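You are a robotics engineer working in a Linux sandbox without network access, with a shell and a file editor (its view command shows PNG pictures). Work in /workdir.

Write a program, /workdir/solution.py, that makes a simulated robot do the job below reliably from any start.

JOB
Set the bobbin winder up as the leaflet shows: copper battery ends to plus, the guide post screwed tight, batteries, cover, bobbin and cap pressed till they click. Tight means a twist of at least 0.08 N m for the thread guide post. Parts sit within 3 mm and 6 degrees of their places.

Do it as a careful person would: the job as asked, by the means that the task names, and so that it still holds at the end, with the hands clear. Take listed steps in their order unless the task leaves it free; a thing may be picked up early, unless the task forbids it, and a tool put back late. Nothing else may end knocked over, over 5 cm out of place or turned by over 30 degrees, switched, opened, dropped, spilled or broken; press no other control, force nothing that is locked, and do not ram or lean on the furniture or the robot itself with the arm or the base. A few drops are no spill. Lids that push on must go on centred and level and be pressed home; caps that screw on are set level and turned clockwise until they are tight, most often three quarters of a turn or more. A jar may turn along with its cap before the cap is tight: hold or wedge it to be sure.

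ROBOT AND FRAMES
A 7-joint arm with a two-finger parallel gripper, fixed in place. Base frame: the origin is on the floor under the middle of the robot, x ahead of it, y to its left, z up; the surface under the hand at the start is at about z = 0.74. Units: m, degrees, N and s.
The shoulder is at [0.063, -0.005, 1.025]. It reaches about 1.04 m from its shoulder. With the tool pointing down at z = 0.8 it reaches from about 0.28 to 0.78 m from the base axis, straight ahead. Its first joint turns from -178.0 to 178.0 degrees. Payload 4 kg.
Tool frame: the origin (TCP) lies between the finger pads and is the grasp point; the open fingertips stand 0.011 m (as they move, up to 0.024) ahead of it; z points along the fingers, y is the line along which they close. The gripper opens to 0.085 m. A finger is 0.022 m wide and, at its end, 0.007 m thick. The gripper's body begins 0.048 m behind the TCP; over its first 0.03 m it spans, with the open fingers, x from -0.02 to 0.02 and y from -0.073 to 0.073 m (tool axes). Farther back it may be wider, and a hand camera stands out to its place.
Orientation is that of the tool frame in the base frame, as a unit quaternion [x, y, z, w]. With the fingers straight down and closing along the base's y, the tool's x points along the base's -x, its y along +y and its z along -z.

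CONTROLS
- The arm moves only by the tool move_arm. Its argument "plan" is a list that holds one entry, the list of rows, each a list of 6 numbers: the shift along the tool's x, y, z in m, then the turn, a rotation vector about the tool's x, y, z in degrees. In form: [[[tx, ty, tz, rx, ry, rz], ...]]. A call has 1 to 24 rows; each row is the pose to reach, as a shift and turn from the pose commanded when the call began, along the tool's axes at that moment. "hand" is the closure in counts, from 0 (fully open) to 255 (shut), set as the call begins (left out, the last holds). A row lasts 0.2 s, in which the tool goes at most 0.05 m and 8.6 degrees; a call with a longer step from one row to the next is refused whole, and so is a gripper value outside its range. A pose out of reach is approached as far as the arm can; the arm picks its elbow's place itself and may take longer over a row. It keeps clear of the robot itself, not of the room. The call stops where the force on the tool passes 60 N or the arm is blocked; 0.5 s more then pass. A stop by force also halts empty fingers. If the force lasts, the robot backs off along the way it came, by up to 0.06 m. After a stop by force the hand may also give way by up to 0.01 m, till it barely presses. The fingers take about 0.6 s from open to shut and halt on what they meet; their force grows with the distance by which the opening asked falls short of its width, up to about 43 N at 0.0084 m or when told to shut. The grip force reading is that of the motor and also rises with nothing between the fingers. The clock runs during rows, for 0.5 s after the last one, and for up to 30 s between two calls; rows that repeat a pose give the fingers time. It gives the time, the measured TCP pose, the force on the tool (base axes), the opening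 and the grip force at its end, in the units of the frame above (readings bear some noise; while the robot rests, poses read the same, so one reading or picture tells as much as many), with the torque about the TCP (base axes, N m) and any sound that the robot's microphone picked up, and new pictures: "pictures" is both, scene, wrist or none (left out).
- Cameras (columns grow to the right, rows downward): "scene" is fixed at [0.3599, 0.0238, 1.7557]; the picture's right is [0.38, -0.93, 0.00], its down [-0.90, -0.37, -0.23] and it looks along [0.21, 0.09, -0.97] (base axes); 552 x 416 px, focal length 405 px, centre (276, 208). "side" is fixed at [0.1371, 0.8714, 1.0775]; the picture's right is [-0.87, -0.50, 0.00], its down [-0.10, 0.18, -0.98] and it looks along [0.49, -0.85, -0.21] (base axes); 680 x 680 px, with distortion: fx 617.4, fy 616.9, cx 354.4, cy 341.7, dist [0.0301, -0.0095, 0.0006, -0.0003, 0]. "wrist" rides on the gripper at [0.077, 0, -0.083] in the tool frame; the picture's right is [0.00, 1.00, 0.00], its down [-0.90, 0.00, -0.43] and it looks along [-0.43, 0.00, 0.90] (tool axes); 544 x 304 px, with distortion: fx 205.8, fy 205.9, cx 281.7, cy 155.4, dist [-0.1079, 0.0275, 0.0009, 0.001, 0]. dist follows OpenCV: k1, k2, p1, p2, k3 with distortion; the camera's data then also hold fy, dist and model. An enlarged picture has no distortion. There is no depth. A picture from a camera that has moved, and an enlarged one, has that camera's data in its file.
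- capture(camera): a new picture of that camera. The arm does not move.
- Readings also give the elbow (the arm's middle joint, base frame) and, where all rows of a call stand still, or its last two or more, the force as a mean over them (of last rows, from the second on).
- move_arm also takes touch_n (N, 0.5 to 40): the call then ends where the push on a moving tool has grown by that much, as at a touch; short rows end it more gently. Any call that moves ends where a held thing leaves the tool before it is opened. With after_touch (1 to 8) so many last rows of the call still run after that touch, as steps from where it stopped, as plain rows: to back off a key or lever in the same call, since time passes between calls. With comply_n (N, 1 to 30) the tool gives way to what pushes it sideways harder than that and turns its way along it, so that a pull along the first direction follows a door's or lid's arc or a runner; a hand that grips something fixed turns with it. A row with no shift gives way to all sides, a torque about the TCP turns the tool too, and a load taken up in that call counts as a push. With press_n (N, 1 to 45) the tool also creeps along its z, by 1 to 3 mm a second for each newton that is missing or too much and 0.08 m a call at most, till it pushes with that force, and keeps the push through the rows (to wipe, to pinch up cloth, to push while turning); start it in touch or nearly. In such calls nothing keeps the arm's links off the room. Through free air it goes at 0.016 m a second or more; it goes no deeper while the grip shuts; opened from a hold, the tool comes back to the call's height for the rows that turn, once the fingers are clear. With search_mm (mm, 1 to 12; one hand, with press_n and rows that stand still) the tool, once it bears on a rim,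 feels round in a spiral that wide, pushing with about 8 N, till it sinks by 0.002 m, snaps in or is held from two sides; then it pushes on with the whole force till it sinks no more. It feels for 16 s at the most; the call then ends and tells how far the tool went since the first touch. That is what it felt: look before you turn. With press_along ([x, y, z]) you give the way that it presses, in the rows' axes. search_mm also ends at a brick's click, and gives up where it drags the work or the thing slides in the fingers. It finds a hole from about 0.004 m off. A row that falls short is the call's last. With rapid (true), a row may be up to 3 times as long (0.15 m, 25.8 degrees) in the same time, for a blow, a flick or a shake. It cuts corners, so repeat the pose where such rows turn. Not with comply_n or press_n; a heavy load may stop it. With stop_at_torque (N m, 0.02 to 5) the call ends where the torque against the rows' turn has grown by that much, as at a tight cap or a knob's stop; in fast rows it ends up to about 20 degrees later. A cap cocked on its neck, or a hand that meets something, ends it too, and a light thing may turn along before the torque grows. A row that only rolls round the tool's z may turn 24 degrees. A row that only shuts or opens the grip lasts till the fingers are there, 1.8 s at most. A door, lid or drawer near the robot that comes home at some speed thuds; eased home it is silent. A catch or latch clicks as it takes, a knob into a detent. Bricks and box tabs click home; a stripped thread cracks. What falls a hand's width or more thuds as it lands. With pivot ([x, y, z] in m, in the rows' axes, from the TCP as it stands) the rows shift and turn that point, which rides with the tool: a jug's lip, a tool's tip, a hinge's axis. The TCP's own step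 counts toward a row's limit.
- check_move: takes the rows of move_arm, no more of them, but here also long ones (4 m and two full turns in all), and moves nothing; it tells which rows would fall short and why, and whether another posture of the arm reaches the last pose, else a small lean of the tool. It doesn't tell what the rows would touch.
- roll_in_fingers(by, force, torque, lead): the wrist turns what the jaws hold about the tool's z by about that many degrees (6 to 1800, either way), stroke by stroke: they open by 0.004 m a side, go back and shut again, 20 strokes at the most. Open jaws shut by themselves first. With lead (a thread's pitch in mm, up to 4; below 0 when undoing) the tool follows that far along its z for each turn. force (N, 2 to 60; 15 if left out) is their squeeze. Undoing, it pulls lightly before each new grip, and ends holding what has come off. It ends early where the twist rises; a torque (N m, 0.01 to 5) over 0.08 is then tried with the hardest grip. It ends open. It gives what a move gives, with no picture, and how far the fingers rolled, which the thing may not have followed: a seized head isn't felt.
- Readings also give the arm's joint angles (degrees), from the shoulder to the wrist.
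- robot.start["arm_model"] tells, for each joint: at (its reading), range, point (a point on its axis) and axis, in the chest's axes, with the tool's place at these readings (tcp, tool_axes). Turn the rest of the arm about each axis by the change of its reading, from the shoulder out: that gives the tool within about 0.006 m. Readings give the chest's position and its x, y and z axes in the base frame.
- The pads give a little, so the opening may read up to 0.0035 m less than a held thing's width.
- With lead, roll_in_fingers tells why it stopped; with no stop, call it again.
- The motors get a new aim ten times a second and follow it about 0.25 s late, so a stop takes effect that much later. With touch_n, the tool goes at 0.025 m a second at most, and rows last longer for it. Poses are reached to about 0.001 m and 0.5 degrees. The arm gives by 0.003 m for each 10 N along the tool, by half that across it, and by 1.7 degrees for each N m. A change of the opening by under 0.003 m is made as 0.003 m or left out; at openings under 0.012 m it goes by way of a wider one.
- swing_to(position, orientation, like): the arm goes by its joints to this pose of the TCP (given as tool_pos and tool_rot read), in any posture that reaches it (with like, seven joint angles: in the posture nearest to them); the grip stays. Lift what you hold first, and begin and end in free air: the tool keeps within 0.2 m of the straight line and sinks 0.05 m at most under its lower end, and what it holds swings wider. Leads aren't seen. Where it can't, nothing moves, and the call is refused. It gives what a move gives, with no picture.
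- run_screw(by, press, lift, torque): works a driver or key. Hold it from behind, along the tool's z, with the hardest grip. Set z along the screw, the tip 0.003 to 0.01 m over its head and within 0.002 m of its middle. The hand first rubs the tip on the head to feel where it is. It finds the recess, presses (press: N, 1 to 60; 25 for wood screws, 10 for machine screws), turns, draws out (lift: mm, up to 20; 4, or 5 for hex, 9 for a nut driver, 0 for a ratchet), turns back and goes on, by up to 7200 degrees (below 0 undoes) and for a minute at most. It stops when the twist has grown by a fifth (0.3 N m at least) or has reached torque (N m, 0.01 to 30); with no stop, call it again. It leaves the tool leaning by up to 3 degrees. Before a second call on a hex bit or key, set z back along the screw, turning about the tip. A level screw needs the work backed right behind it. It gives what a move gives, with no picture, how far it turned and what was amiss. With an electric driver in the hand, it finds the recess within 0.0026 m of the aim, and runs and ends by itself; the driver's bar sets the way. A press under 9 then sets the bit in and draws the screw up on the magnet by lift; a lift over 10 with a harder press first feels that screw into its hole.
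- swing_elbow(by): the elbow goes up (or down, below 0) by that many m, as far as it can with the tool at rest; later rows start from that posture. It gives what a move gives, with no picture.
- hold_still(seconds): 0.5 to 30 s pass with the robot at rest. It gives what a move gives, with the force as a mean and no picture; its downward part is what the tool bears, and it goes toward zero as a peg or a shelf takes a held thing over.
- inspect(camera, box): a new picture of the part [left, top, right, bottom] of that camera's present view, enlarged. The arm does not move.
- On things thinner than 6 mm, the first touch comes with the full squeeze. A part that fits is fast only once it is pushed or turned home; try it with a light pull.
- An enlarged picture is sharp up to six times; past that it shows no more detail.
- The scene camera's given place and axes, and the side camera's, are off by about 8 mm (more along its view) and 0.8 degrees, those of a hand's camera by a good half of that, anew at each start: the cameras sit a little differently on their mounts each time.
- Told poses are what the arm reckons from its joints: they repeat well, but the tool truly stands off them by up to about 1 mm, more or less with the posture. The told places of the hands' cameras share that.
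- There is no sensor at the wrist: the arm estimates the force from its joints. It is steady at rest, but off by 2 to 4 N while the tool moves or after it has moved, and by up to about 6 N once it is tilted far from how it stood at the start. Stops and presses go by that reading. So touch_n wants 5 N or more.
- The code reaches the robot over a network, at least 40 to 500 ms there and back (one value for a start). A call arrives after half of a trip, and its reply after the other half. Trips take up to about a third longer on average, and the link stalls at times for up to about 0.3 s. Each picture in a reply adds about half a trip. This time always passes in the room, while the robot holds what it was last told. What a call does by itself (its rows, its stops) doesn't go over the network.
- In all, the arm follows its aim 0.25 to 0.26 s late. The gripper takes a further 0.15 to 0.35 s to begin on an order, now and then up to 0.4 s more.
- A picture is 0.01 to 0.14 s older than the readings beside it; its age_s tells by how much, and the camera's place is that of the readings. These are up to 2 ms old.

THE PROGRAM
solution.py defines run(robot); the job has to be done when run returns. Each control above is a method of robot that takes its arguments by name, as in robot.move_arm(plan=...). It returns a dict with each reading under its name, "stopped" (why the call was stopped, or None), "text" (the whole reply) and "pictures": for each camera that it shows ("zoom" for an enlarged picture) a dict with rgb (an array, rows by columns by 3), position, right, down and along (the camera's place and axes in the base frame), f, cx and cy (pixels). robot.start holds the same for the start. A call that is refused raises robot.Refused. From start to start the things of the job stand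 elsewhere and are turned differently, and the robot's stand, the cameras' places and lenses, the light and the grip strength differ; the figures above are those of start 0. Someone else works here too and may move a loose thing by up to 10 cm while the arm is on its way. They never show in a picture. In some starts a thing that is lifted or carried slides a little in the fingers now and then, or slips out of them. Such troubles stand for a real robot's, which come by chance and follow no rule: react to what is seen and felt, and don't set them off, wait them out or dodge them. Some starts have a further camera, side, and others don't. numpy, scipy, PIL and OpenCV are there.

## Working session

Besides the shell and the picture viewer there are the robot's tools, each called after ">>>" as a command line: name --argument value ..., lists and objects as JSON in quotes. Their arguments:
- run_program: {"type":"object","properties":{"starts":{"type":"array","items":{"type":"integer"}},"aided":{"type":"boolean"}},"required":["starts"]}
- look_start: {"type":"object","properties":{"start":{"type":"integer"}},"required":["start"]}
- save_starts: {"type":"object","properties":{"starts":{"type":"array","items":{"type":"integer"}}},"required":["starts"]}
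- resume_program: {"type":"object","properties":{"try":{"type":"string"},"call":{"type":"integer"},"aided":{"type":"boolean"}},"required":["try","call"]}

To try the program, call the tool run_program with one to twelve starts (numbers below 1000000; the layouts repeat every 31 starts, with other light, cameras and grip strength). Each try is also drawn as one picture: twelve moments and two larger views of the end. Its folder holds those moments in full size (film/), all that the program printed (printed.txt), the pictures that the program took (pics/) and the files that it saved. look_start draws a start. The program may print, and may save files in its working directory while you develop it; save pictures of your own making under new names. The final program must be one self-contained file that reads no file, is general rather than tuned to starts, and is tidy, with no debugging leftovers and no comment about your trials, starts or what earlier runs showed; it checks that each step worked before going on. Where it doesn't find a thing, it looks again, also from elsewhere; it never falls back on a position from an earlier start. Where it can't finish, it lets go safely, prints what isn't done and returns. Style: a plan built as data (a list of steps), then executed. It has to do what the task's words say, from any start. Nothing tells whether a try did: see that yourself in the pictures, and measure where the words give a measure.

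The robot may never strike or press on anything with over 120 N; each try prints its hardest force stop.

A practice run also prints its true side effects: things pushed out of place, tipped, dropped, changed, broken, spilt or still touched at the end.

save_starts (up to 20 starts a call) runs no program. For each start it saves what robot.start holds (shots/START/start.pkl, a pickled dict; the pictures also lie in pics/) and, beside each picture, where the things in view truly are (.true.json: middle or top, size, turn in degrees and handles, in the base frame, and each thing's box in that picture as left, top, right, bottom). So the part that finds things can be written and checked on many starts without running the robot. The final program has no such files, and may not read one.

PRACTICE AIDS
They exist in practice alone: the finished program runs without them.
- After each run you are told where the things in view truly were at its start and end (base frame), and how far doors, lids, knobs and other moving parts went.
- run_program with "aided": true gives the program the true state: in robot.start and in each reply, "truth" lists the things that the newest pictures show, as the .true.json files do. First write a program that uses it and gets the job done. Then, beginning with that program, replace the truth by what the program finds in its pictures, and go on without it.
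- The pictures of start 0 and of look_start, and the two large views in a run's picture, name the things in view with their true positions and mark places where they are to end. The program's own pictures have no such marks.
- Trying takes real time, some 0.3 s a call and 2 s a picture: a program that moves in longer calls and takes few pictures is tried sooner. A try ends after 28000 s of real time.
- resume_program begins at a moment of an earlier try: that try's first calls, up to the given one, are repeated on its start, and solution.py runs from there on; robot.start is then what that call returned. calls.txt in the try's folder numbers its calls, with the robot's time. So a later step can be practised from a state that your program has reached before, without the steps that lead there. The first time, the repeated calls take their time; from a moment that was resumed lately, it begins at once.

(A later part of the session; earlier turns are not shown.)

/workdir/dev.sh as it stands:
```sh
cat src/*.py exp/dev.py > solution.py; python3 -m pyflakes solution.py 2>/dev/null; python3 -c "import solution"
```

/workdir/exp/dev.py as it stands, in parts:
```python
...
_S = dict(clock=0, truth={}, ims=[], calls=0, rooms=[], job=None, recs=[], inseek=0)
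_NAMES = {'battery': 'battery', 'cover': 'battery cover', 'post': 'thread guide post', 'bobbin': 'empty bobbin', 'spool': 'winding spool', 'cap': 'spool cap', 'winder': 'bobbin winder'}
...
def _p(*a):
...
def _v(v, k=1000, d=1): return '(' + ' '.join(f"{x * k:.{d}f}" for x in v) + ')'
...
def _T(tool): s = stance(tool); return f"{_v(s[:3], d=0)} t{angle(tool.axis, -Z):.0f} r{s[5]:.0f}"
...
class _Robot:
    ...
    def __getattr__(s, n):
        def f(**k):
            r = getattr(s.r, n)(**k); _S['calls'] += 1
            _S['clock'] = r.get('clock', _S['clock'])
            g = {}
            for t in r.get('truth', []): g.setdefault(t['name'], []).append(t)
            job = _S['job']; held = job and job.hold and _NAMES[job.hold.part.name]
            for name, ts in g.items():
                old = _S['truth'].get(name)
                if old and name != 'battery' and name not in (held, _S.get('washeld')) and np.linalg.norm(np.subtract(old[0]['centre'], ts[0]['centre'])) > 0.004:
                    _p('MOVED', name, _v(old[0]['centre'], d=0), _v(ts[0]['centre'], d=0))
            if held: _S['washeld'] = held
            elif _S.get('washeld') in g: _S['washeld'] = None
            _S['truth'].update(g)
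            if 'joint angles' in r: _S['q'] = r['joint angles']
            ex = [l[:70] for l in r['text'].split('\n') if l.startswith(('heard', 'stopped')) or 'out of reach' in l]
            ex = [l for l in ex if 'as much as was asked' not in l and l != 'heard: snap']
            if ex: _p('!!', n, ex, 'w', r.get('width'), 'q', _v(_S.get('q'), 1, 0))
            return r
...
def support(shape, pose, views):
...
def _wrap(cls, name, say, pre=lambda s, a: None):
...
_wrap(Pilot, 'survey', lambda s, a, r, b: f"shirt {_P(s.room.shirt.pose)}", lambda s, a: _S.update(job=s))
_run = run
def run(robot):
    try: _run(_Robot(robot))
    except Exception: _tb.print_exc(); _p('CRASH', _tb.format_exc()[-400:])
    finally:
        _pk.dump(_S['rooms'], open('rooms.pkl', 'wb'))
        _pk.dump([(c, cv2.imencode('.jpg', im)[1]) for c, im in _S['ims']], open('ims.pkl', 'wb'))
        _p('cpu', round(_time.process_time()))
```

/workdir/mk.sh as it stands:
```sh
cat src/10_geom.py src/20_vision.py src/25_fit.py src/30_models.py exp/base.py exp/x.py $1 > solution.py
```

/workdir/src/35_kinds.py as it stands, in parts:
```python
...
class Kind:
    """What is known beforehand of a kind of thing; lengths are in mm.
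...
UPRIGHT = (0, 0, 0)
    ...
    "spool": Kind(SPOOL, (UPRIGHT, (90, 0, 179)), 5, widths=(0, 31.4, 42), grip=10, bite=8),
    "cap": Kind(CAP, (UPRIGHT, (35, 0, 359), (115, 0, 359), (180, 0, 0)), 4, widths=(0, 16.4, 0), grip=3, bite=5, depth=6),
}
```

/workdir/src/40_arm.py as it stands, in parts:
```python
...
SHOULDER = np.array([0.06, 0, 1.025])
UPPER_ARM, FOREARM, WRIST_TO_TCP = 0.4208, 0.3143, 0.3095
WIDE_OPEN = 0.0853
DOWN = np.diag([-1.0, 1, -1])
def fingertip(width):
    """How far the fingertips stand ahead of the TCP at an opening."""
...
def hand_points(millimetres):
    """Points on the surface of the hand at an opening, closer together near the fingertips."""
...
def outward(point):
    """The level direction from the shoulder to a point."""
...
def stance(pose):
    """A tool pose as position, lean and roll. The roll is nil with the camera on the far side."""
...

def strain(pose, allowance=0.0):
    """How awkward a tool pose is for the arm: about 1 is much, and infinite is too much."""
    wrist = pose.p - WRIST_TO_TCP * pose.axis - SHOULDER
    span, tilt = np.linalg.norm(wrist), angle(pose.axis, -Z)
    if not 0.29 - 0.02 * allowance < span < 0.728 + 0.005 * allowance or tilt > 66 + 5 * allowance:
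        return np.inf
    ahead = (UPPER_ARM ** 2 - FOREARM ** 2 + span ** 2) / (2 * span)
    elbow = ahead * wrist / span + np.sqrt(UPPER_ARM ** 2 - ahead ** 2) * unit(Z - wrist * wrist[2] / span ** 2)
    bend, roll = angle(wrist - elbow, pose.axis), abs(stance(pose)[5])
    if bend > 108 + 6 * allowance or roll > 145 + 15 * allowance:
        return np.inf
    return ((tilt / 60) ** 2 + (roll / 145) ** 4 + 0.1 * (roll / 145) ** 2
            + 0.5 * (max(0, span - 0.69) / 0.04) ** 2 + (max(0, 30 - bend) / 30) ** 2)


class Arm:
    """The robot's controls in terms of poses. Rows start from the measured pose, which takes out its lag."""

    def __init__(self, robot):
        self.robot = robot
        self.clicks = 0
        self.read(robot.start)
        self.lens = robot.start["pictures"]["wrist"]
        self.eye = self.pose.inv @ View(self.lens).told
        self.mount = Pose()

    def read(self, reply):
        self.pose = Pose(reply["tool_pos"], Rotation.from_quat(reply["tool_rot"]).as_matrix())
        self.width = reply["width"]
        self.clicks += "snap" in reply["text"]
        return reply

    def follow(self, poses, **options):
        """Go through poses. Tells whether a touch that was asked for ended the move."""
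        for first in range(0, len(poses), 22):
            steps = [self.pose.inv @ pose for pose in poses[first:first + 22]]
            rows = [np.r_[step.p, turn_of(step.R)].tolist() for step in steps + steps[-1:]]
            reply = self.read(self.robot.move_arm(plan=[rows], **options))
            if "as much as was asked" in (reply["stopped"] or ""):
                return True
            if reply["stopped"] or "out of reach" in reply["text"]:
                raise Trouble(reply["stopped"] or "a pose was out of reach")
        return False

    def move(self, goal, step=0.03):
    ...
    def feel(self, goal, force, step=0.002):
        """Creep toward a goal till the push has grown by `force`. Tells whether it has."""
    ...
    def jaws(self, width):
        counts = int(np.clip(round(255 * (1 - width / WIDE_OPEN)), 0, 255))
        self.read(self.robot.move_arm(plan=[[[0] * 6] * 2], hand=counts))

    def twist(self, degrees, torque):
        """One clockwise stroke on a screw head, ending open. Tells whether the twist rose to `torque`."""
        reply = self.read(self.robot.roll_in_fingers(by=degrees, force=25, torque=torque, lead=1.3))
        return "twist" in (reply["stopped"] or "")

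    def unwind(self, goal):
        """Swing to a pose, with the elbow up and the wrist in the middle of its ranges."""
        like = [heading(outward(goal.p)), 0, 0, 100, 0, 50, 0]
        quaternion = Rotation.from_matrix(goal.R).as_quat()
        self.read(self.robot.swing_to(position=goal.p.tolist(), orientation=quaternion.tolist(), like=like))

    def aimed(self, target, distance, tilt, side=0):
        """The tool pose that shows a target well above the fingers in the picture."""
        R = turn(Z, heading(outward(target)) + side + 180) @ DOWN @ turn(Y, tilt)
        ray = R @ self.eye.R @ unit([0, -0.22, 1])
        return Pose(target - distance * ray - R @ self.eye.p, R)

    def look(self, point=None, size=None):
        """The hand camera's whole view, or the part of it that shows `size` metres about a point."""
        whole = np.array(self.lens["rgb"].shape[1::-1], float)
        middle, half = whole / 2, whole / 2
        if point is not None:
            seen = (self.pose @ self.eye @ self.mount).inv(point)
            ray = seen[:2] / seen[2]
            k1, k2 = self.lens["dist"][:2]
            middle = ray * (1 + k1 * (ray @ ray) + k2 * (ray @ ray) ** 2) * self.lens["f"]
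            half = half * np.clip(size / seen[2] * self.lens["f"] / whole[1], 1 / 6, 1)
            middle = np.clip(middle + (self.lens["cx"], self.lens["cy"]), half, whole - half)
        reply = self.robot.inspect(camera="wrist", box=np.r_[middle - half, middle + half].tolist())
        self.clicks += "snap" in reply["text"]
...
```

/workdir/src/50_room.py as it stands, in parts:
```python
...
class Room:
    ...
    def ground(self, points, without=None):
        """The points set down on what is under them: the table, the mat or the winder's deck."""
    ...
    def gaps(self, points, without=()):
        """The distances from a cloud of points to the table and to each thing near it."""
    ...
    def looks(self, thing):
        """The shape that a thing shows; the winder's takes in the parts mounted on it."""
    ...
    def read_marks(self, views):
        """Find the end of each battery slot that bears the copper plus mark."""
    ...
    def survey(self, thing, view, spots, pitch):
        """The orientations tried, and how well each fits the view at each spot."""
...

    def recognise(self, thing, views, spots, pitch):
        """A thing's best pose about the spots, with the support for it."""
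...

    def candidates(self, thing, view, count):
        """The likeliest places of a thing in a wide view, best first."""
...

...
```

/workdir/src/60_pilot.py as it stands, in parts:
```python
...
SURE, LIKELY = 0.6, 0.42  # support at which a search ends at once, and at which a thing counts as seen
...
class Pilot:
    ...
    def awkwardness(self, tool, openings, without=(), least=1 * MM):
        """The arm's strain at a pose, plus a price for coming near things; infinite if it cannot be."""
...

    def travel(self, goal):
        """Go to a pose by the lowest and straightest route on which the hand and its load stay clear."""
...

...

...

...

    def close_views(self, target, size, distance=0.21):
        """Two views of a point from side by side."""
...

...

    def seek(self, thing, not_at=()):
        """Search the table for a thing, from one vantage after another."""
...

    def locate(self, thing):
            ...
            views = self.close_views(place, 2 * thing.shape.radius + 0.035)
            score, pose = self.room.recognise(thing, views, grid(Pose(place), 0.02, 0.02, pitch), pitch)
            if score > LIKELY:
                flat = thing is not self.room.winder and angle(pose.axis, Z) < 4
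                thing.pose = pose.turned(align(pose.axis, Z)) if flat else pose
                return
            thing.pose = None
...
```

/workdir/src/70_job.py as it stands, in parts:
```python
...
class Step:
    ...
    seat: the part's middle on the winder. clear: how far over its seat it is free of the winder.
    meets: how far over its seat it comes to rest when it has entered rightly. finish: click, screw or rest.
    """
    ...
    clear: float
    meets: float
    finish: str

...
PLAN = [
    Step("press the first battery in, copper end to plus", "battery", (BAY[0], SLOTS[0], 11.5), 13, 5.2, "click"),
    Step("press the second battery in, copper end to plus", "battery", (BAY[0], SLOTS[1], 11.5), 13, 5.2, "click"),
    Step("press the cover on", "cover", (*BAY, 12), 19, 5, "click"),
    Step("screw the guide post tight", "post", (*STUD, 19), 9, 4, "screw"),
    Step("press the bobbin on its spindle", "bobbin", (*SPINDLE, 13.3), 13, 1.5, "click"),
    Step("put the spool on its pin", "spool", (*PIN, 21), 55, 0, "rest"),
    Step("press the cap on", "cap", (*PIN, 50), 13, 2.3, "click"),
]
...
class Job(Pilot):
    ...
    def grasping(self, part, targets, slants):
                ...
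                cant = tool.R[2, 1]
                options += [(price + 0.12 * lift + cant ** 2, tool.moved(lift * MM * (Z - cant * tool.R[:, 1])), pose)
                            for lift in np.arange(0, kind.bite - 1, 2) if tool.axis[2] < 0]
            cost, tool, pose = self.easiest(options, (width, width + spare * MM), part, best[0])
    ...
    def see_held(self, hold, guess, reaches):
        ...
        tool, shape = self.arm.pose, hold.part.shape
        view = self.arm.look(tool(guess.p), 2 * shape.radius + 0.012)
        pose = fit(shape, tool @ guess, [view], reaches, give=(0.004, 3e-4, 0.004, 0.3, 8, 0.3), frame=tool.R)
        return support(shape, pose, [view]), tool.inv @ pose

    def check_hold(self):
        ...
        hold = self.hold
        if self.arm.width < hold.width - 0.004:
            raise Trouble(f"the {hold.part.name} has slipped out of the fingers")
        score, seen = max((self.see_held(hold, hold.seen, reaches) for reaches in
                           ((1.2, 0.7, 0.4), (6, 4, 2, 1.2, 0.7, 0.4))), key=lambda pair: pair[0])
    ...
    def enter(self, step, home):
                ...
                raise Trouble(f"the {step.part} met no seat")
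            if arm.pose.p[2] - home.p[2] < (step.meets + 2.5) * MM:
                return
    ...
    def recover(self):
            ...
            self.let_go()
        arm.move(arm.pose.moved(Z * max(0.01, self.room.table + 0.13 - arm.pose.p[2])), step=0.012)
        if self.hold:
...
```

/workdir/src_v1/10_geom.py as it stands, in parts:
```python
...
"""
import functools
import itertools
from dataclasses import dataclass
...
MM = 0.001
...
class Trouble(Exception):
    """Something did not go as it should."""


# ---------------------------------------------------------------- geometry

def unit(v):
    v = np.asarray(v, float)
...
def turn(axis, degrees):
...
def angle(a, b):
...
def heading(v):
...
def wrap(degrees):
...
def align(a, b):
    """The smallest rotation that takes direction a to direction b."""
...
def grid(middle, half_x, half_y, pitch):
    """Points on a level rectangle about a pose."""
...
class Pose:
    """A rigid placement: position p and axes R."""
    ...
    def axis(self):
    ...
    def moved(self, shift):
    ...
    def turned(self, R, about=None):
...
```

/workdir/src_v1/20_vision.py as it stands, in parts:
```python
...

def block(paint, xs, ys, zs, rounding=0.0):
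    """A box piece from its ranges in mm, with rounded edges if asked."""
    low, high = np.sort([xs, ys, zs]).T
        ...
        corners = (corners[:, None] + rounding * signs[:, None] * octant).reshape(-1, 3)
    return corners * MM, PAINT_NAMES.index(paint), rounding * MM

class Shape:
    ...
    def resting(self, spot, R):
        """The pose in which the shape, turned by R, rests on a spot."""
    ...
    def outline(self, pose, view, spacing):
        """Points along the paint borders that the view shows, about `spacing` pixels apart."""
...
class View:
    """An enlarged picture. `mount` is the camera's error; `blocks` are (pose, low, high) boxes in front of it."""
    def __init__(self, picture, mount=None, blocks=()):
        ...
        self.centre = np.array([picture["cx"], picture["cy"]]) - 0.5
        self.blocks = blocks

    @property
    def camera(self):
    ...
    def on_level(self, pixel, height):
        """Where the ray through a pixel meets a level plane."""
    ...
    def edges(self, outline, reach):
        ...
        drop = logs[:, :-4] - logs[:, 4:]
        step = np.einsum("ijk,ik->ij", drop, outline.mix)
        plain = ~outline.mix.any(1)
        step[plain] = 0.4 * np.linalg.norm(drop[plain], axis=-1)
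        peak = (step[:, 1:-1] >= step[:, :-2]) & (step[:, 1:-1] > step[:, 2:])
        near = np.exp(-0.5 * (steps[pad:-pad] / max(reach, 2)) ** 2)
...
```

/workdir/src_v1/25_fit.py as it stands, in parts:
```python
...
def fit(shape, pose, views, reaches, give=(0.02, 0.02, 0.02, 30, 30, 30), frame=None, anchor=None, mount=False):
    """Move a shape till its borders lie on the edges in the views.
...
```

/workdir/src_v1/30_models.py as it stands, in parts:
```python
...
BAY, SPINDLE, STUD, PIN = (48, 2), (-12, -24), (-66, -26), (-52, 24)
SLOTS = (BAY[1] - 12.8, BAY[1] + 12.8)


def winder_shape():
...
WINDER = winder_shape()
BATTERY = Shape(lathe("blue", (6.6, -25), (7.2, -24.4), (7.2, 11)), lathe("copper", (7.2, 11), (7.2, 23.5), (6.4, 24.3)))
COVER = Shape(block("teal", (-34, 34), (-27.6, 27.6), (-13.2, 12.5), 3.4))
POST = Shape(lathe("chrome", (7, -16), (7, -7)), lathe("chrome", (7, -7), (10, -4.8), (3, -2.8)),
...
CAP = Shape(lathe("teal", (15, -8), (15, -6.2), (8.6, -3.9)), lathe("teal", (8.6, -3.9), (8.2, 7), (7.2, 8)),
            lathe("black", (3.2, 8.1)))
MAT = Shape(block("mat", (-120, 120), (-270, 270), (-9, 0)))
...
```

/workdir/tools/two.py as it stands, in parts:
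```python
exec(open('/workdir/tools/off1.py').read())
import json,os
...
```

```bash
cd /workdir && echo 68; sed -n '/^[0-9]*#3[0-9] recognise battery/,/#58 /p' runs/016_start68/dev.txt | cut -c1-130 | head -9; echo 71; grep -v seek runs/016_start71/dev.txt | sed -n '6,17p' | cut -c1-130; echo 70;  grep -B22 -m1 "would not enter" runs/016_start70/dev.txt | head -14 | cut -c1-130; echo 66; grep -B21 -m1 "would not enter" runs/016_start66/dev.txt | head -10 | cut -c1-130;  grep -B3 -m1 "has shifted" runs/016_start6[678]/dev.txt | cut -c15-130
```

```text
68
62#36 recognise battery 0.54 (562 -20 761) t93 az-90 err(-1.4 -0.3 5.2) tt9 
62#36 way_for battery direct (562 -21 781) t3 r93 slant90 w14/25 
69#39 confirm battery True 0.59 (0.6 2.4 -0.0) 0.4 
78#44 pick 0.93 d(-2.9 -0.5 4.2) -3.6 w13.3 
82#47 check_hold 0.64 d(-0.1 1.0 -0.8) 1.1 w13.3 
82#48 confirm winder True 0.86 (-0.4 -0.1 0.1) -0.0 
82#48 line_up (553 141 810) t1 r-18 q(20 39 7 90 -5 52 -13) 
88#51 !! move_arm ['stopped in row 3: the force on the tool changed by as much as was aske'] w 0.0 q (19 41 6 89 -6 50 -12)
88#51 feel 6N touch home(0.6 0.4 18.6) 
71
55#36 recognise battery 0.70 (570 -58 761) t92 az-92 err(0.9 1.3 5.0) tt9 
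55#36 way_for battery direct (570 -58 781) t2 r-86 slant90 w14/25 
60#39 confirm battery True 0.73 (-0.1 -1.8 -0.0) 0.1 
68#44 pick 0.86 d(-0.5 -0.3 1.4) 1.7 w14.1 
72#47 check_hold 0.81 d(1.0 -0.2 0.0) 0.4 w14.1 
72#48 confirm winder True 0.89 (-0.3 0.3 0.1) 0.0 
72#48 line_up (709 145 813) t1 r26 q(1 64 -38 44 34 80 12) 
78#51 !! move_arm ['stopped in row 8: the force on the tool changed by as much as was aske'] w 0.0 q (2 66 -36 44 34 78 12)
78#51 feel 6N touch home(-0.1 -0.3 9.5) SNAP 
84#54 !! move_arm ['stopped in row 10: the force on the tool changed by as much as was ask'] w 0.0 q (1 66 -36 45 34 77 11)
84#54 feel 6N touch home(2.1 0.4 9.0) 
88#57 !! move_arm ['stopped in row 9: the force on the tool changed by as much as was aske'] w 0.0 q (2 66 -36 46 34 77 11)
70
165#107 !! move_arm ['stopped in row 5: the force on the tool changed by as much as was aske'] w 0.0 q (170 -64 129 62 60 80 -31)
165#107 feel 6N touch home(-0.6 0.0 13.0) 
170#110 !! move_arm ['stopped in row 9: the force on the tool changed by as much as was aske'] w 0.0 q (170 -64 129 62 60 80 -32)
170#110 feel 6N touch home(1.2 0.8 11.7) 
174#113 !! move_arm ['stopped in row 6: the force on the tool changed by as much as was aske'] w 0.0 q (170 -64 129 62 60 80 -32)
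174#113 feel 6N touch home(0.4 -0.2 12.5) 
178#116 !! move_arm ['stopped in row 8: the force on the tool changed by as much as was aske'] w 0.0 q (170 -65 129 61 60 81 -32)
178#116 feel 6N touch home(-0.0 1.7 11.7) 
182#119 !! move_arm ['stopped in row 7: the force on the tool changed by as much as was aske'] w 0.0 q (169 -64 128 62 61 80 -32)
182#119 feel 6N touch home(1.7 -0.8 11.7) 
187#122 !! move_arm ['stopped in row 7: the force on the tool changed by as much as was aske'] w 0.0 q (170 -65 128 61 61 81 -32)
187#122 feel 6N touch home(3.2 0.3 10.4) 
191#125 !! move_arm ['stopped in row 7: the force on the tool changed by as much as was aske'] w 0.0 q (169 -64 128 63 61 81 -32)
191#125 feel 6N touch home(-2.3 0.9 13.5) 
66
534#304 feel 6N touch home(-0.2 0.8 5.0) 
540#307 !! move_arm ['stopped in row 10: the force on the tool changed by as much as was ask'] w 0.0168 q (27 32 19 103 -14 45 13)
540#307 feel 6N touch home(0.2 0.8 5.0) 
544#310 !! move_arm ['stopped in row 9: the force on the tool changed by as much as was aske'] w 0.0168 q (27 32 18 104 -14 45 13)
544#310 feel 6N touch home(-0.4 0.7 7.0) 
549#313 !! move_arm ['stopped in row 10: the force on the tool changed by as much as was ask'] w 0.0168 q (26 32 18 103 -14 46 12)
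549#313 feel 6N touch home(-0.2 1.1 4.9) 
554#316 !! move_arm ['stopped in row 10: the force on the tool changed by as much as was ask'] w 0.0168 q (26 32 18 104 -14 44 13)
554#316 feel 6N touch home(0.0 0.4 5.2) 
558#319 !! move_arm ['stopped in row 4: the force on the tool changed by as much as was aske'] w 0.0168 q (27 31 18 102 -13 47 11)
66/dev.txt-398#212 way_for bobbin direct (679 316 777) t5 r-0 slant5 w20/31 
66/dev.txt-402#215 confirm bobbin True 0.99 (0.6 -0.9 0.0) -0.3 
66/dev.txt-409#220 pick 0.95 d(0.1 0.5 -0.1) -0.1 w20.4 
66/dev.txt:413#223 >>> press the bobbin on its spindle: the bobbin has shifted in the fingers

67/dev.txt-476#225 way_for bobbin direct (486 59 774) t0 r-1 slant0 w20/31 
67/dev.txt-482#228 confirm bobbin True 0.99 (-0.8 0.3 0.0) -0.0 
67/dev.txt-491#233 pick 0.97 d(0.5 0.3 -0.3) -0.3 w20.1 
67/dev.txt:494#236 >>> press the bobbin on its spindle: the bobbin has shifted in the fingers

68/dev.txt-454#211 way_for bobbin direct (432 120 767) t0 r0 slant0 w20/31 
68/dev.txt-461#214 confirm bobbin True 1.00 (0.3 -0.5 0.0) 0.0 
68/dev.txt-470#219 pick 0.95 d(0.2 0.2 0.0) -0.1 w19.7 
68/dev.txt:474#222 >>> press the bobbin on its spindle: the bobbin has shifted in the fingers
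```

```bash
cd /workdir && cat > tools/ed.py <<'E'
def sub(path, old, new):
    path='/workdir/'+path; s=open(path).read()
    assert s.count(old)==1, (path, s.count(old), old[:60])
    open(path,'w').write(s.replace(old,new))
def between(path,a,b,new):
    path='/workdir/'+path; s=open(path).read(); i=s.index(a); j=s.index(b,i) if b else len(s)
    open(path,'w').write(s[:i]+new+s[j:])
E
python3 - <<'E'
import sys; sys.path.insert(0,'/workdir/tools')
from ed import *
sub('src/10_geom.py','''    """Something did not go as it should."""
''','''    """Something did not go as it should."""


class FellShort(Trouble):
    """The arm could not follow a row."""
''')

p='src/20_vision.py'
sub(p,'''def block(paint, xs, ys, zs, rounding=0.0):
    """A box piece from its ranges in mm, with rounded edges if asked."""''','''def block(paint, xs, ys, zs, rounding=0.0, cut=-np.inf):
    """A box piece from its ranges in mm, with rounded edges if asked, and cut off below a height."""''')
sub(p,"    return corners * MM,","    return np.maximum(corners, (-np.inf, -np.inf, cut)) * MM,")
sub(p,'''        self.blocks = blocks
''','''        self.blocks = blocks
        self.lenience = 0.0  # how much a step of another colour than the expected one counts
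''')
sub(p,'''        step = np.einsum("ijk,ik->ij", drop, outline.mix)
        plain = ~outline.mix.any(1)
        step[plain] = 0.4 * np.linalg.norm(drop[plain], axis=-1)
''','''        any_colour = np.where(outline.mix.any(1), self.lenience, 0.4)[:, None] * np.linalg.norm(drop, axis=-1)
        step = np.maximum(np.einsum("ijk,ik->ij", drop, outline.mix), any_colour)
''')
sub('src/30_models.py','(-13.2, 12.5), 3.4))','(-15.4, 12.2), 3.4, cut=-12))')
p='src/35_kinds.py'
sub(p,'"cap": Kind(CAP, (UPRIGHT, (35, 0, 359), (115, 0, 359)','"cap": Kind(CAP, (UPRIGHT, (35, 0, 359), (117, 0, 359)')

p='src/40_arm.py'
between(p,"def strain(","class Arm:",'''def posture(pose):
    """About the joint angles that reach a tool pose with the elbow up."""
    wrist = pose.p - WRIST_TO_TCP * pose.axis - SHOULDER
    span = np.linalg.norm(wrist)
    at_shoulder, at_wrist = (np.degrees(np.arccos(np.clip((a * a + span * span - b * b) / (2 * a * span), -1, 1)))
                             for a, b in ((UPPER_ARM, FOREARM), (FOREARM, UPPER_ARM)))
    hand = (turn(Z, heading(wrist)) @ turn(Y, angle(wrist, Z) + at_wrist)).T @ pose.axis
    return [heading(wrist), angle(wrist, Z) - at_shoulder, 0, at_shoulder + at_wrist, 0, heading(hand[::-2]), stance(pose)[5]]


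def strain(pose, allowance=0.0):
    """How awkward a tool pose is for the arm: about 1 is much, and infinite is too much."""
    span, tilt = np.linalg.norm(pose.p - WRIST_TO_TCP * pose.axis - SHOULDER), angle(pose.axis, -Z)
    if not 0.29 - 0.02 * allowance < span < 0.728 + 0.005 * allowance or tilt > 66 + 5 * allowance:
        return np.inf
    _, pitch, _, _, _, bend, roll = posture(pose)
    if abs(bend) > 108 + 6 * allowance or abs(roll) > 145 + 15 * allowance or pitch < 8 - 6 * allowance:
        return np.inf
    return ((tilt / 60) ** 2 + (roll / 145) ** 4 + 0.1 * (roll / 145) ** 2 + 0.5 * (max(0, span - 0.69) / 0.04) ** 2
            + np.interp(bend, (-10, 30), (0.5, 0)) + np.interp(pitch, (8, 20), (0.3, 0)))


''')
sub(p,'''        self.clicks = 0
''','''        self.clicks = 0
        self.gripped = 0.0  # the width of what the fingers shut on
''')
sub(p,'''        self.width = reply["width"]
''','''        self.width, self.joints = reply["width"], reply["joint angles"]
''')
sub(p,'''            if "as much as was asked" in (reply["stopped"] or ""):
                return True
            if reply["stopped"] or "out of reach" in reply["text"]:
                raise Trouble(reply["stopped"] or "a pose was out of reach")
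''','''            if self.width < self.gripped - 0.004:
                self.gripped = 0.0
                raise Trouble("the part has slipped out of the fingers")
            if "as much as was asked" in (reply["stopped"] or ""):
                return True
            if reply["stopped"]:
                raise Trouble(reply["stopped"])
            if "out of reach" in reply["text"]:
                raise FellShort("a pose was out of reach")
''')
sub(p,'''        self.read(self.robot.move_arm(plan=[[[0] * 6] * 2], hand=counts))
''','''        self.read(self.robot.move_arm(plan=[[[0] * 6] * 2], hand=counts))
        self.gripped = 0.0 if width else self.width
''')
sub(p,'''lead=1.3))
''','''lead=1.3))
        self.gripped = 0.0
''')
between(p,"    def unwind(self","    def aimed(self",'''    def raise_elbow(self):
        """Bring the elbow back up if it has drifted aside. Tells whether all joints then have room."""
        if abs(self.joints[2]) > 30:
            self.read(self.robot.swing_elbow(by=0.3))
        return np.all(np.abs(self.joints)[[2, 4, 6]] < (90, 120, 165))

    def swing(self, goal):
        """Go to a pose by the joints, into the posture with the elbow up."""
        quaternion = Rotation.from_matrix(goal.R).as_quat()
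        try:
            self.read(self.robot.swing_to(position=goal.p.tolist(), orientation=quaternion.tolist(), like=posture(goal)))
        except self.robot.Refused:
            raise Trouble("the arm could not swing round") from None

''')

p='src/50_room.py'
between(p,"    def recognise(self","    def candidates(self",'''    def hypotheses(self, thing, view, spots, pitch):
        """Up to four differing poses that suit a view, resting about the spots."""
        spots = self.ground(spots, without=thing)
        turns, scores = self.survey(thing, view, spots, pitch)
        rank = scores.max(1)
        for _ in range(4):
            k = rank.argmax()
            if rank[k] >= 0.65 * scores.max() > 0:
                yield self.looks(thing).resting(spots[scores[k].argmax()], turns[k])
                rank[np.linalg.norm(turns - turns[k], axis=(1, 2)) < 0.6] = -1

    def settle(self, thing, pose, views, reaches):
        """Fit a thing as resting squarely and, if it is a part, as propped up too: (support, pose) of the likelier."""
        shape, square = self.looks(thing), (0.02, 0.02, 2e-4, 0.1, 0.1, 20)
        fitted = fit(shape, pose, views, reaches, square if thing in self.parts else (0.02, 0.02, 0.003, 0.3, 0.3, 20))
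        found = [(support(shape, fitted, views), fitted)]
        if thing in self.parts and found[0][0] < 0.9:
            fitted = fit(shape, fitted, views, reaches, (0.02, 0.02, 0.002 * len(views), 12, 12, 20))
            points = fitted(shape.points)
            afloat = np.min(points - self.ground(points), axis=0)[2]
            if afloat < 0.003:
                fitted = fit(shape, fitted.moved(-afloat * Z), views, reaches[-3:], square)
            found.append((support(shape, fitted, views) - 0.08, fitted))
        return max(found, key=lambda pair: pair[0])

    def recognise(self, thing, views, spots, pitch):
        """A thing's best pose about the spots, with the support for it. A post is tried end for end as well."""
        poses = list(self.hypotheses(thing, views[0], spots, pitch))
        if thing.name == "post":
            poses += [pose.turned(turn(Z, 180), pose(0.008 * Z)) for pose in poses[:1]]
        reaches = pitch / MM * np.array([2, 1.3, 0.7, 0.4, 0.25])
        return max((self.settle(thing, pose, views, reaches) for pose in poses), key=lambda pair: pair[0], default=(0.0, None))

''')

p='src/60_pilot.py'
between(p,"    def travel(self","    def look(self",'''    def route(self, start, goal):
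        """The lowest and straightest poses from start to goal at which the hand and its load stay clear."""
        cloud, without = hand_points(round(self.arm.width / MM)), ()
        if self.hold:
            cloud, without = np.vstack([cloud, self.hold.pose(self.hold.part.shape.points)]), (self.hold.part,)

        def gap(pose):
            return self.room.gaps(pose(cloud), without).min()

        wanted = min(0.015, gap(start) - MM, gap(goal) - MM)
        for back, level in itertools.product((0, 0.06, 0.13), (0, 0.11, 0.14, 0.17, 0.21, 0.27)):
            stops = [start, *(self.above(pose, level, back) for pose in (start, goal) if level or back), goal]
            poses = [pose for a, b in zip(stops, stops[1:]) for pose in between(a, b, 0.03)]
            if all(strain(pose, allowance=1) < np.inf and gap(pose) > wanted for pose in poses):
                return poses
        raise Trouble("no clear route was found")

    def above(self, pose, level, back=0.0):
        """A pose lifted to at least a level over the table, and drawn back toward the robot."""
        return pose.moved(Z * max(0, self.room.table + level - pose.p[2]) - back * outward(pose.p))

    def travel(self, goal):
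        """Go to a pose. If the arm winds itself up on the way, it is lifted and swung free first."""
        arm = self.arm
        with contextlib.suppress(FellShort):
            arm.follow(self.route(arm.pose, goal))
            if arm.raise_elbow():
                return
        with contextlib.suppress(FellShort):
            arm.move(self.above(arm.pose, 0.2, 0.04))
        lofts = [self.above(goal, level, back) for level in (0.25, 0.2) for back in (0.1, 0.05, 0, -0.05)]
        arm.swing(min(lofts, key=lambda pose: self.awkwardness(pose, [arm.width], least=0.02)))
        arm.follow(self.route(arm.pose, goal))

''')
between(p,"    def close_views(self","    def seek(self",'''    def viewpoints(self, target, distance, sides=(0,), shifts=(0,)):
        """The easiest poses, shifted sideways, that show a target; the nearest first, and none if none can be."""
        def cost(poses):
            return sum(self.awkwardness(pose, [self.arm.width], least=0.015) for pose in poses)

        middles = [self.arm.aimed(target, distance, tilt, side) for tilt in range(-6, 48, 8) for side in sides]
        poses = min(([middle.moved(middle.R[:, 1] * shift) for shift in shifts] for middle in middles), key=cost)
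        return sorted(poses, key=lambda pose: np.linalg.norm(pose.p - self.arm.pose.p)) if cost(poses) < np.inf else []

    def views_from(self, poses, target, size):
        views = []
        for pose in poses:
            self.travel(pose)
            views.append(self.look(target, size, over_winder=True))
        return views

    def close_views(self, target, size):
        """Two views of a point from side by side."""
        for distance in (0.21, 0.27):
            poses = self.viewpoints(target, distance, (0, 35, -35, 70, -70), (-0.045, 0.045))
            if poses:
                return self.views_from(poses, target, size)
        raise Trouble("a place could not be looked at from close by")

    def vantages(self):
        """High poses that show all of the mat, its two ends, and what is in front of it."""
        mat = self.room.mat.pose
        for x, y, distance in ((0.08, 0, 0.47), (0.02, 0.2, 0.36), (0.02, -0.2, 0.36), (-0.08, 0, 0.38)):
            target = mat([x, y, 0])
            side = np.clip(wrap(heading(mat.R[:, 0]) - heading(outward(target))), -40, 40)
            yield from self.viewpoints(target, distance, [side])

    def find_mat(self):
        """Look first where the scene camera looks, then to either side of that."""
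        arm, room = self.arm, self.room
        hint = self.scene.on_level(self.scene.centre, room.table)
        arm.move(self.above(arm.pose, 0.36))
        for swing in (0, 35, -35, 70, -70):
            target = SHOULDER * (1, 1, 0) + 0.6 * turn(Z, swing) @ outward(hint) + room.table * Z
            arm.swing(arm.aimed(target, 0.48, 14))
            score, pose = room.recognise(room.mat, [arm.look()], grid(Pose(target), 0.25, 0.25, 0.012), 0.012)
            if score > LIKELY:
                room.mat.pose = pose if pose.R[:, 0] @ outward(pose.p) > 0 else pose.turned(turn(Z, 180))
                return
        raise Trouble("the mat was not found")

    def map_surroundings(self):
        """Measure the mat, the leaflet behind it and the shirt beside it."""
        room = self.room
        for vantage in self.vantages():
            self.travel(vantage)
            wide = self.arm.look()
            mat = room.mat.pose = fit(MAT, Pose((*room.mat.pose.p[:2], room.table + 0.009), room.mat.pose.R), [wide],
                                      (20, 12, 6, 3), give=(0.05, 0.05, 1e-4, 0.01, 0.01, 10))
            spots = room.ground(grid(mat, 0.4, 0.6, 0.02))
            scores = room.survey(room.shirt, wide, spots, 0.02)[1][0]
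            room.shirt.pose = Pose(spots[scores.argmax()]) if scores.max() > 0.4 else room.shirt.pose
            behind = grid(mat.moved(0.2 * mat.R[:, 0]), 0.1, 0.25, 0.008)
            score, pose = room.recognise(room.leaflet, [wide], behind, 0.008)
            if score > SURE:
                room.leaflet.pose = pose
                return

    def touch_deck(self):
        """The height of the winder's deck, felt with the shut fingertips on a bare part of it."""
        arm, deck = self.arm, self.room.winder.pose
        tips, tools = hand_points(0), []
        for spot, lean, roll in itertools.product(BARE, (0, 10, 20), range(-90, 91, 30)):
            point = deck(np.r_[spot, 5] * MM)
            R = turn(np.cross(outward(point), Z), lean) @ turn(Z, heading(outward(point)) + roll + 180) @ DOWN
            tools.append(Pose(point - fingertip(0) * R[:, 2], R))
        tool = min(tools, key=lambda pose: self.awkwardness(pose, [0]))
        arm.jaws(0)
        self.travel(tool.moved(0.04 * Z))
        arm.move(tool.moved(0.012 * Z))
        touched = arm.feel(tool.moved(-0.02 * Z), 6, step=0.0015)
        height = arm.pose(tips)[:, 2].min()
        arm.move(tool.moved(0.06 * Z))
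        arm.jaws(WIDE_OPEN)
        if not touched:
            raise Trouble("the winder's deck was not felt")
        return height

    def calibrate(self):
        """Find how the hand camera sits on its mount, and the table's height, by looking round the winder and touching it."""
        arm, room, winder, views = self.arm, self.room, self.room.winder, []
        give = (0.02, 0.02, 0.01, 0.1, 0.1, 10)
        for distance, sides, shifts in ((0.4, [0], [0]), (0.25, [0], (-0.11, 0.11)), (0.22, (80, 55), [0]), (0.22, (-80, -55), [0])):
            for pose in self.viewpoints(winder.pose.p, distance, sides[:1], shifts) or self.viewpoints(winder.pose.p, distance, sides[1:] or sides, shifts):
                views += self.views_from([pose], winder.pose.p, 0.2)
                winder.pose = fit(WINDER, winder.pose, views, (8, 5, 3, 2, 1), give, mount=len(views) > 1)
                arm.mount = views[0].mount
        if support(WINDER, winder.pose, views) < SURE:
            raise Trouble("the views of the winder do not agree")
        deck = self.touch_deck()
        winder.pose = fit(WINDER, winder.pose, views, (1, 1, 0.6), (0.02, 0.02, 1e-5, 0.1, 0.1, 10),
                          anchor=Pose((*winder.pose.p[:2], deck), turn(Z, heading(winder.pose.R[:, 0]))), mount=True)
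        arm.mount = views[0].mount
        room.read_marks(views)
        foot = deck + WINDER.bounds[0][2]
        room.table = min(foot, foot - 0.009, key=lambda level: abs(level - room.table))

''')
sub(p,'''grid(Pose(place), 0.02, 0.02, pitch), pitch)
            if score > LIKELY:
                flat = thing is not self.room.winder and angle(pose.axis, Z) < 4
                thing.pose = pose.turned(align(pose.axis, Z)) if flat else pose
''','''grid(Pose(place), 0.022, 0.022, pitch), pitch)
            if score > LIKELY:
                thing.pose = pose
''')
sub('src/10_geom.py','import functools\n','import contextlib\nimport functools\n')
sub('src/30_models.py','SLOTS = (BAY[1] - 12.8, BAY[1] + 12.8)\n','SLOTS = (BAY[1] - 12.8, BAY[1] + 12.8)\nBARE = (-10, 22), (-40, -4), (-78, 4)\n')

p='src/70_job.py'
sub(p,"meets: how far over its seat it comes to rest when it has entered rightly.","enters: how near to its seat it sinks once it has entered rightly.")
sub(p,"    meets: float\n","    enters: float\n")
s=open('/workdir/'+p).read()
for a,b in (('13, 5.2, "click"','13, 8, "click"'),('19, 5, "click"','19, 9, "click"'),('9, 4, "screw"','10, 6.3, "screw"'),('13, 1.5, "click"','13, 6, "click"'),('55, 0, "rest"','55, 8, "rest"'),('13, 2.3, "click"','13, 7, "click"')): s=s.replace(a,b)
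open('/workdir/'+p,'w').write(s)
sub(p,"(step.meets + 2.5) * MM","step.enters * MM")
sub(p,'''                options += [(price + 0.12 * lift + cant ** 2, tool.moved(lift * MM * (Z - cant * tool.R[:, 1])), pose)
                            for lift in np.arange(0, kind.bite - 1, 2) if tool.axis[2] < 0]''','''                overlap = -kind.bite * tool.axis[2] + 7 * abs(tool.R[2, 0])
                options += [(price + 0.12 * lift + cant ** 2, tool.moved(lift * MM * (Z - cant * tool.R[:, 1])), pose)
                            for lift in np.arange(0, overlap - 1.5, 2) if tool.axis[2] < 0]''')
sub(p,'''+ 0.012)
        pose = fit(shape, tool @ guess''','''+ 0.012)
        view.lenience = 0.25
        pose = fit(shape, tool @ guess''')
sub(p,'''        if self.arm.width < hold.width - 0.004:
            raise Trouble(f"the {hold.part.name} has slipped out of the fingers")
''','')
sub(p,"arm.move(arm.pose.moved(Z * max(0.01, self.room.table + 0.13 - arm.pose.p[2])), step=0.012)","arm.move(self.above(arm.pose, 0.13), step=0.012)")

p='exp/dev.py'
sub(p,"ex = [l[:70] for l in r['text']","ex = [l for l in r['text']")
sub(p,"ex = [l for l in ex if 'as much","ex = [l[:90] for l in ex if 'as much")
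sub(p,"_run = run\n",'''_init = View.__init__
def _vinit(s, picture, *a, **k): _init(s, picture, *a, **k); s.picture = picture
View.__init__ = _vinit
def _f(p): return None if p is None else (p.p, p.R)
def _pack(v): return dict({k: x for k, x in v.picture.items() if k != 'rgb'}, png=cv2.imencode('.png', np.asarray(v.picture['rgb']))[1], mount=_f(v.mount), blocks=[(_f(p), a, b) for p, a, b in v.blocks])
def _state(r): return dict(table=r.table, things=[(_f(t.pose), _f(t.seat)) for t in (r.mat, r.leaflet, r.shirt, r.winder, *r.parts)])
_S['vis'] = []
def _keep(s, a, r, b):
    if len(a[1]) < 2 or r[1] is None: return
    _S['vis'].append(dict(call=_S['calls'], name=a[0].name, views=[_pack(v) for v in a[1]], spots=a[2], pitch=a[3], room=_state(s), truth=_S['truth'].get(_NAMES.get(a[0].name)), got=(r[0], _f(r[1]))))
    each = [fit(s.looks(a[0]), r[1], [v], (2, 1, 0.5), (0.02, 0.02, 1e-5, 0.01, 0.01, 10)).p for v in a[1]]
    return f"split {_v(each[0] - each[1])}" if np.linalg.norm(each[0] - each[1]) > 0.0007 else None
_wrap(Room, 'recognise', _keep)
_wrap(Arm, 'swing', lambda s, a, r, b: f"{_T(a[0])} from q{_v(b, 1, 0)} to q{_v(s.joints, 1, 0)}", lambda s, a: s.joints)
_wrap(Arm, 'raise_elbow', lambda s, a, r, b: f"{r} {_S['clock'] - b[1]:.1f}s q{_v(b[0], 1, 0)} to q{_v(s.joints, 1, 0)}" if not r or abs(s.joints[2]) > 30 or (b[0] is not s.joints and _S.setdefault('el', []).append(1) is None and len(_S['el']) < 3) else None, lambda s, a: (s.joints, _S['clock']))
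_wrap(Pilot, 'touch_deck', lambda s, a, r, b: f"{r * 1000:.1f} seen {s.room.winder.pose.p[2] * 1000:.1f}")
_run = run
''')
sub(p,"        _p('cpu'","        _pk.dump(_S['vis'], open('vis.pkl', 'wb'))\n        _p('cpu'")
E
sh dev.sh
```

```text
(no output)
```

>>> run_program --starts '[62,63,65,69]' --aided true

```text
start 62: the program ran to its end; ended at 484 s after 297 calls; force stops 0; side effects: none; picture: runs/018_start62/film.png
truly, at the start (base frame, m): bobbin winder middle [0.651, 0.1, 0.791], turned 93.0 degrees; winding spool middle [0.482, 0.33, 0.761], turned -88.0 degrees; battery middle [0.563, -0.07, 0.756], turned -90.0 degrees; battery middle [0.613, -0.07, 0.756], turned -90.0 degrees; battery cover middle [0.479, 0.0, 0.752], turned 8.0 degrees; thread guide post middle [0.523, 0.211, 0.76], turned 43.0 degrees; empty bobbin middle [0.792, 0.28, 0.746], turned -134.0 degrees; spool cap middle [0.489, 0.146, 0.748], turned -125.0 degrees
truly, at the end (base frame, m): bobbin winder middle [0.652, 0.101, 0.791], turned 92.0 degrees; winding spool middle [0.63, 0.048, 0.8], turned -124.0 degrees; battery middle [0.661, 0.149, 0.79], turned 92.0 degrees; battery middle [0.635, 0.148, 0.79], turned 92.0 degrees; battery cover middle [0.648, 0.149, 0.791], turned 92.0 degrees; thread guide post middle [0.681, 0.036, 0.798], turned 56.0 degrees; empty bobbin middle [0.676, 0.09, 0.793], turned 138.0 degrees; spool cap middle [0.63, 0.048, 0.83], turned -137.0 degrees; bobbin winder board middle [0.638, 0.121, 0.746], turned -90.0 degrees; bobbin winder leaflet middle [0.929, 0.212, 0.873], turned -93.0 degrees
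All steps are done.

start 63: the program ran to its end; ended at 230 s after 181 calls; force stops 0; side effects: bw cell1 is still touched; picture: runs/018_start63/film.png
truly, at the start (base frame, m): bobbin winder middle [0.667, 0.17, 0.791], turned -90.0 degrees; winding spool middle [0.823, 0.307, 0.761], turned -1.0 degrees; battery middle [0.613, -0.02, 0.756], turned -90.0 degrees; battery middle [0.663, -0.02, 0.756], turned -90.0 degrees; battery cover middle [0.538, -0.009, 0.757], turned 110.0 degrees; thread guide post middle [0.53, 0.131, 0.751], turned 94.0 degrees; empty bobbin middle [0.527, 0.322, 0.746], turned -79.0 degrees; spool cap middle [0.571, 0.221, 0.757], turned 104.0 degrees
truly, at the end (base frame, m): bobbin winder middle [0.667, 0.17, 0.791], turned -90.0 degrees; winding spool middle [0.823, 0.307, 0.761], turned -1.0 degrees; battery middle [0.613, -0.02, 0.756], turned -90.0 degrees; battery middle [0.763, -0.001, 0.85], turned 180.0 degrees; battery cover middle [0.538, -0.009, 0.757], turned 110.0 degrees; thread guide post middle [0.53, 0.131, 0.751], turned 94.0 degrees; empty bobbin middle [0.527, 0.322, 0.746], turned -79.0 degrees; spool cap middle [0.571, 0.221, 0.757], turned 104.0 degrees; bobbin winder board middle [0.687, 0.17, 0.746], turned -90.0 degrees; teal t-shirt middle [0.897, -0.27, 0.768], its own corners (two of the hem, then the upper outer ends) [[0.834, -0.252, 0.742], [0.863, -0.34, 0.742], [0.893, -0.367, 0.741], [0.853, -0.188, 0.741]], the middle of its top edge [0.997, -0.292, 0.742], 20% lying open; bobbin winder leaflet middle [0.958, 0.289, 0.873], turned -89.0 degrees
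press the first battery in, copper end to plus: the battery could not be turned the right way
press the first battery in, copper end to plus: there is no room to set the battery down
Stopped: there is no room to set the battery down.
Not done: press the first battery in, copper end to plus; press the second battery in, copper end to plus; press the cover on; screw the guide post tight; press the bobbin on its spindle; put the spool on its pin; press the cap on

start 65: the program ran to its end; ended at 774 s after 514 calls; force stops 0; side effects: none; picture: runs/018_start65/film.png
truly, at the start (base frame, m): bobbin winder middle [0.55, 0.086, 0.791], turned 50.0 degrees; winding spool middle [0.533, 0.383, 0.755], turned -10.0 degrees; battery middle [0.513, -0.12, 0.756], turned -90.0 degrees; battery middle [0.563, -0.12, 0.756], turned -90.0 degrees; battery cover middle [0.444, -0.119, 0.758], turned -33.0 degrees; thread guide post middle [0.497, 0.245, 0.76], turned -177.0 degrees; empty bobbin middle [0.717, 0.271, 0.75], turned -114.0 degrees; spool cap middle [0.73, 0.14, 0.748], turned -18.0 degrees; bobbin winder board middle [0.587, 0.07, 0.746], turned -90.0 degrees; bobbin winder leaflet middle [0.875, 0.167, 0.873], turned -89.0 degrees
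truly, at the end (base frame, m): bobbin winder middle [0.55, 0.086, 0.791], turned 50.0 degrees; winding spool middle [0.499, 0.061, 0.8], turned 94.0 degrees; battery middle [0.569, 0.132, 0.79], turned 50.0 degrees; battery middle [0.589, 0.116, 0.79], turned 50.0 degrees; battery cover middle [0.579, 0.124, 0.791], turned 50.0 degrees; thread guide post middle [0.528, 0.019, 0.798], turned 113.0 degrees; empty bobbin middle [0.561, 0.061, 0.793], turned -40.0 degrees; spool cap middle [0.498, 0.061, 0.83], turned -16.0 degrees; bobbin winder board middle [0.587, 0.07, 0.746], turned -90.0 degrees; bobbin winder leaflet middle [0.875, 0.167, 0.873], turned -89.0 degrees
press the second battery in, copper end to plus: the battery has shifted in the fingers
screw the guide post tight: the post was not found
screw the guide post tight: the post was not found
put the spool on its pin: the spool was not gripped as planned
All steps are done.

start 69: the program ran to its end; ended at 827 s after 516 calls; force stops 0; side effects: none; picture: runs/018_start69/film.png
truly, at the start (base frame, m): bobbin winder middle [0.691, 0.168, 0.791], turned 132.0 degrees; winding spool middle [0.804, 0.407, 0.755], turned 90.0 degrees; battery middle [0.592, -0.033, 0.756], turned -88.0 degrees; battery middle [0.642, -0.031, 0.756], turned -88.0 degrees; battery cover middle [0.491, -0.036, 0.752], turned 6.0 degrees; thread guide post middle [0.695, 0.314, 0.76], turned -67.0 degrees; empty bobbin middle [0.477, 0.278, 0.746], turned -142.0 degrees; spool cap middle [0.553, 0.168, 0.757], turned -55.0 degrees; bobbin winder board middle [0.658, 0.16, 0.746], turned -88.0 degrees
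truly, at the end (base frame, m): bobbin winder middle [0.691, 0.168, 0.791], turned 132.0 degrees; winding spool middle [0.804, 0.407, 0.755], turned 90.0 degrees; battery middle [0.615, 0.29, 0.756], turned 157.0 degrees; battery middle [0.642, -0.031, 0.756], turned -88.0 degrees; battery cover middle [0.491, -0.036, 0.752], turned 6.0 degrees; thread guide post middle [0.693, 0.313, 0.76], turned -157.0 degrees; empty bobbin middle [0.477, 0.278, 0.746], turned -142.0 degrees; spool cap middle [0.553, 0.168, 0.757], turned -55.0 degrees; bobbin winder board middle [0.659, 0.16, 0.746], turned -88.0 degrees; bobbin winder leaflet middle [0.92, 0.291, 0.873], turned -92.0 degrees
press the first battery in, copper end to plus: the battery could not be turned the right way
press the first battery in, copper end to plus: the battery could not be turned the right way
press the first battery in, copper end to plus: the battery could not be turned the right way
press the first battery in, copper end to plus: the battery could not be turned the right way
press the first battery in, copper end to plus: the battery could not be turned the right way
press the first battery in, copper end to plus: the battery could not be turned the right way
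Stopped: the battery could not be turned the right way.
Not done: press the first battery in, copper end to plus; press the second battery in, copper end to plus; press the cover on; screw the guide post tight; press the bobbin on its spindle; put the spool on its pin; press the cap on
```

```bash
cd /workdir && for s in 62 63 65 69; do echo == $s; grep -E "swing|raise_elbow|touch_deck|calibrate|split|!!" runs/018_start$s/dev.txt | head -12 | cut -c1-150; done; grep -m4 way_for runs/018_start6[39]/dev.txt | cut -c15-
```

```text
== 62
9#2 swing (574 158 1120) t14 r-0 from q(49 16 0 77 -0 86 131) to q(17 21 0 69 0 76 0) 
43#24 touch_deck 779.5 seen 778.9 
43#24 calibrate 0.84 mount (-0.7 -1.7 4.4) (-0.4 -0.5 0.7) table 740.5 W (650 101 779) t0 az92 err(-0.6 0.6 -11.5) tt0 plus [1, 1] 
154#120 recognise split (0.2 -0.7 0.0) 
206#151 !! swing_elbow ['out of reach, approached as far as the arm can: row 1'] w 0.0319 q (-2 37 -17 131 34 -23 1)
206#151 raise_elbow True 1.9s q(-13 40 -31 131 12 -19 25) to q(-2 37 -17 131 34 -23 1) 
362#205 !! roll_in_fingers ['stopped: the twist at the wrist rose to the torque asked for'] w 0.0324 q (6 53 7 63 -6 64 -30)
== 63
9#2 swing (563 190 1120) t14 r0 from q(-2 15 29 80 -7 86 -149) to q(20 21 -0 69 0 76 -0) 
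43#24 touch_deck 779.4 seen 778.1 
43#24 calibrate 0.84 mount (1.7 -1.9 -0.8) (0.3 -0.1 0.4) table 740.4 W (667 170 779) t0 az-90 err(-0.4 -0.0 -11.6) tt0 plus [1, 1] 
== 65
10#2 swing (597 45 1120) t14 r0 from q(-25 32 -54 65 25 94 158) to q(4 21 -2 69 1 77 -0) 
54#30 touch_deck 779.2 seen 780.5 
54#30 calibrate 0.83 mount (-0.7 -0.7 4.0) (-0.4 -0.1 0.1) table 740.2 W (551 86 779) t0 az50 err(0.6 -0.1 -11.8) tt0 plus [1, 1] 
259#180 !! swing_elbow ['out of reach, approached as far as the arm can: row 1'] w 0.0211 q (26 59 16 83 53 55 -130)
259#180 raise_elbow True 2.0s q(40 66 45 84 22 43 -109) to q(26 59 16 83 53 55 -130) 
272#188 !! swing_elbow ['out of reach, approached as far as the arm can: row 1'] w 0.03 q (-11 44 -11 73 9 62 -10)
272#188 raise_elbow True 1.6s q(-21 47 -30 72 24 64 -20) to q(-11 44 -11 73 9 62 -10) 
273#191 recognise split (0.2 -0.7 -0.0) 
301#217 recognise split (-0.6 0.6 -0.0) 
320#234 recognise split (-0.8 -0.8 -0.0) 
336#248 recognise split (-0.8 -0.1 0.0) 
362#270 recognise split (-0.3 -1.0 -0.0) 
== 69
9#2 swing (578 142 1120) t14 r-0 from q(38 21 -3 71 1 88 139) to q(16 21 1 69 -0 76 0) 
51#24 touch_deck 779.7 seen 781.6 
51#24 calibrate 0.63 mount (0.7 -4.7 -2.6) (0.0 0.0 -0.2) table 740.7 W (697 169 780) t0 az132 err(5.5 1.0 -11.3) tt0 plus [1, 1] 
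63/dev.txt:68#57 way_for battery via mat (663 -20 776) t0 r92 slant90 w14/25 
63/dev.txt:98#76 way_for battery via mat (611 359 776) t0 r0 slant90 w14/25 
63/dev.txt:121#95 way_for battery via mat (612 361 777) t0 r-0 slant90 w14/25 
63/dev.txt:146#114 way_for battery via mat (611 36 776) t0 r0 slant90 w14/25 
69/dev.txt:89#58 way_for battery via mat (597 -33 777) t0 r96 slant90 w14/25 
69/dev.txt:124#77 way_for battery via mat (591 60 777) t0 r-1 slant90 w14/25 
69/dev.txt:154#96 way_for battery via mat (592 79 777) t0 r0 slant90 w14/25 
69/dev.txt:186#115 way_for battery via mat (642 342 777) t0 r1 slant90 w14/25 
```

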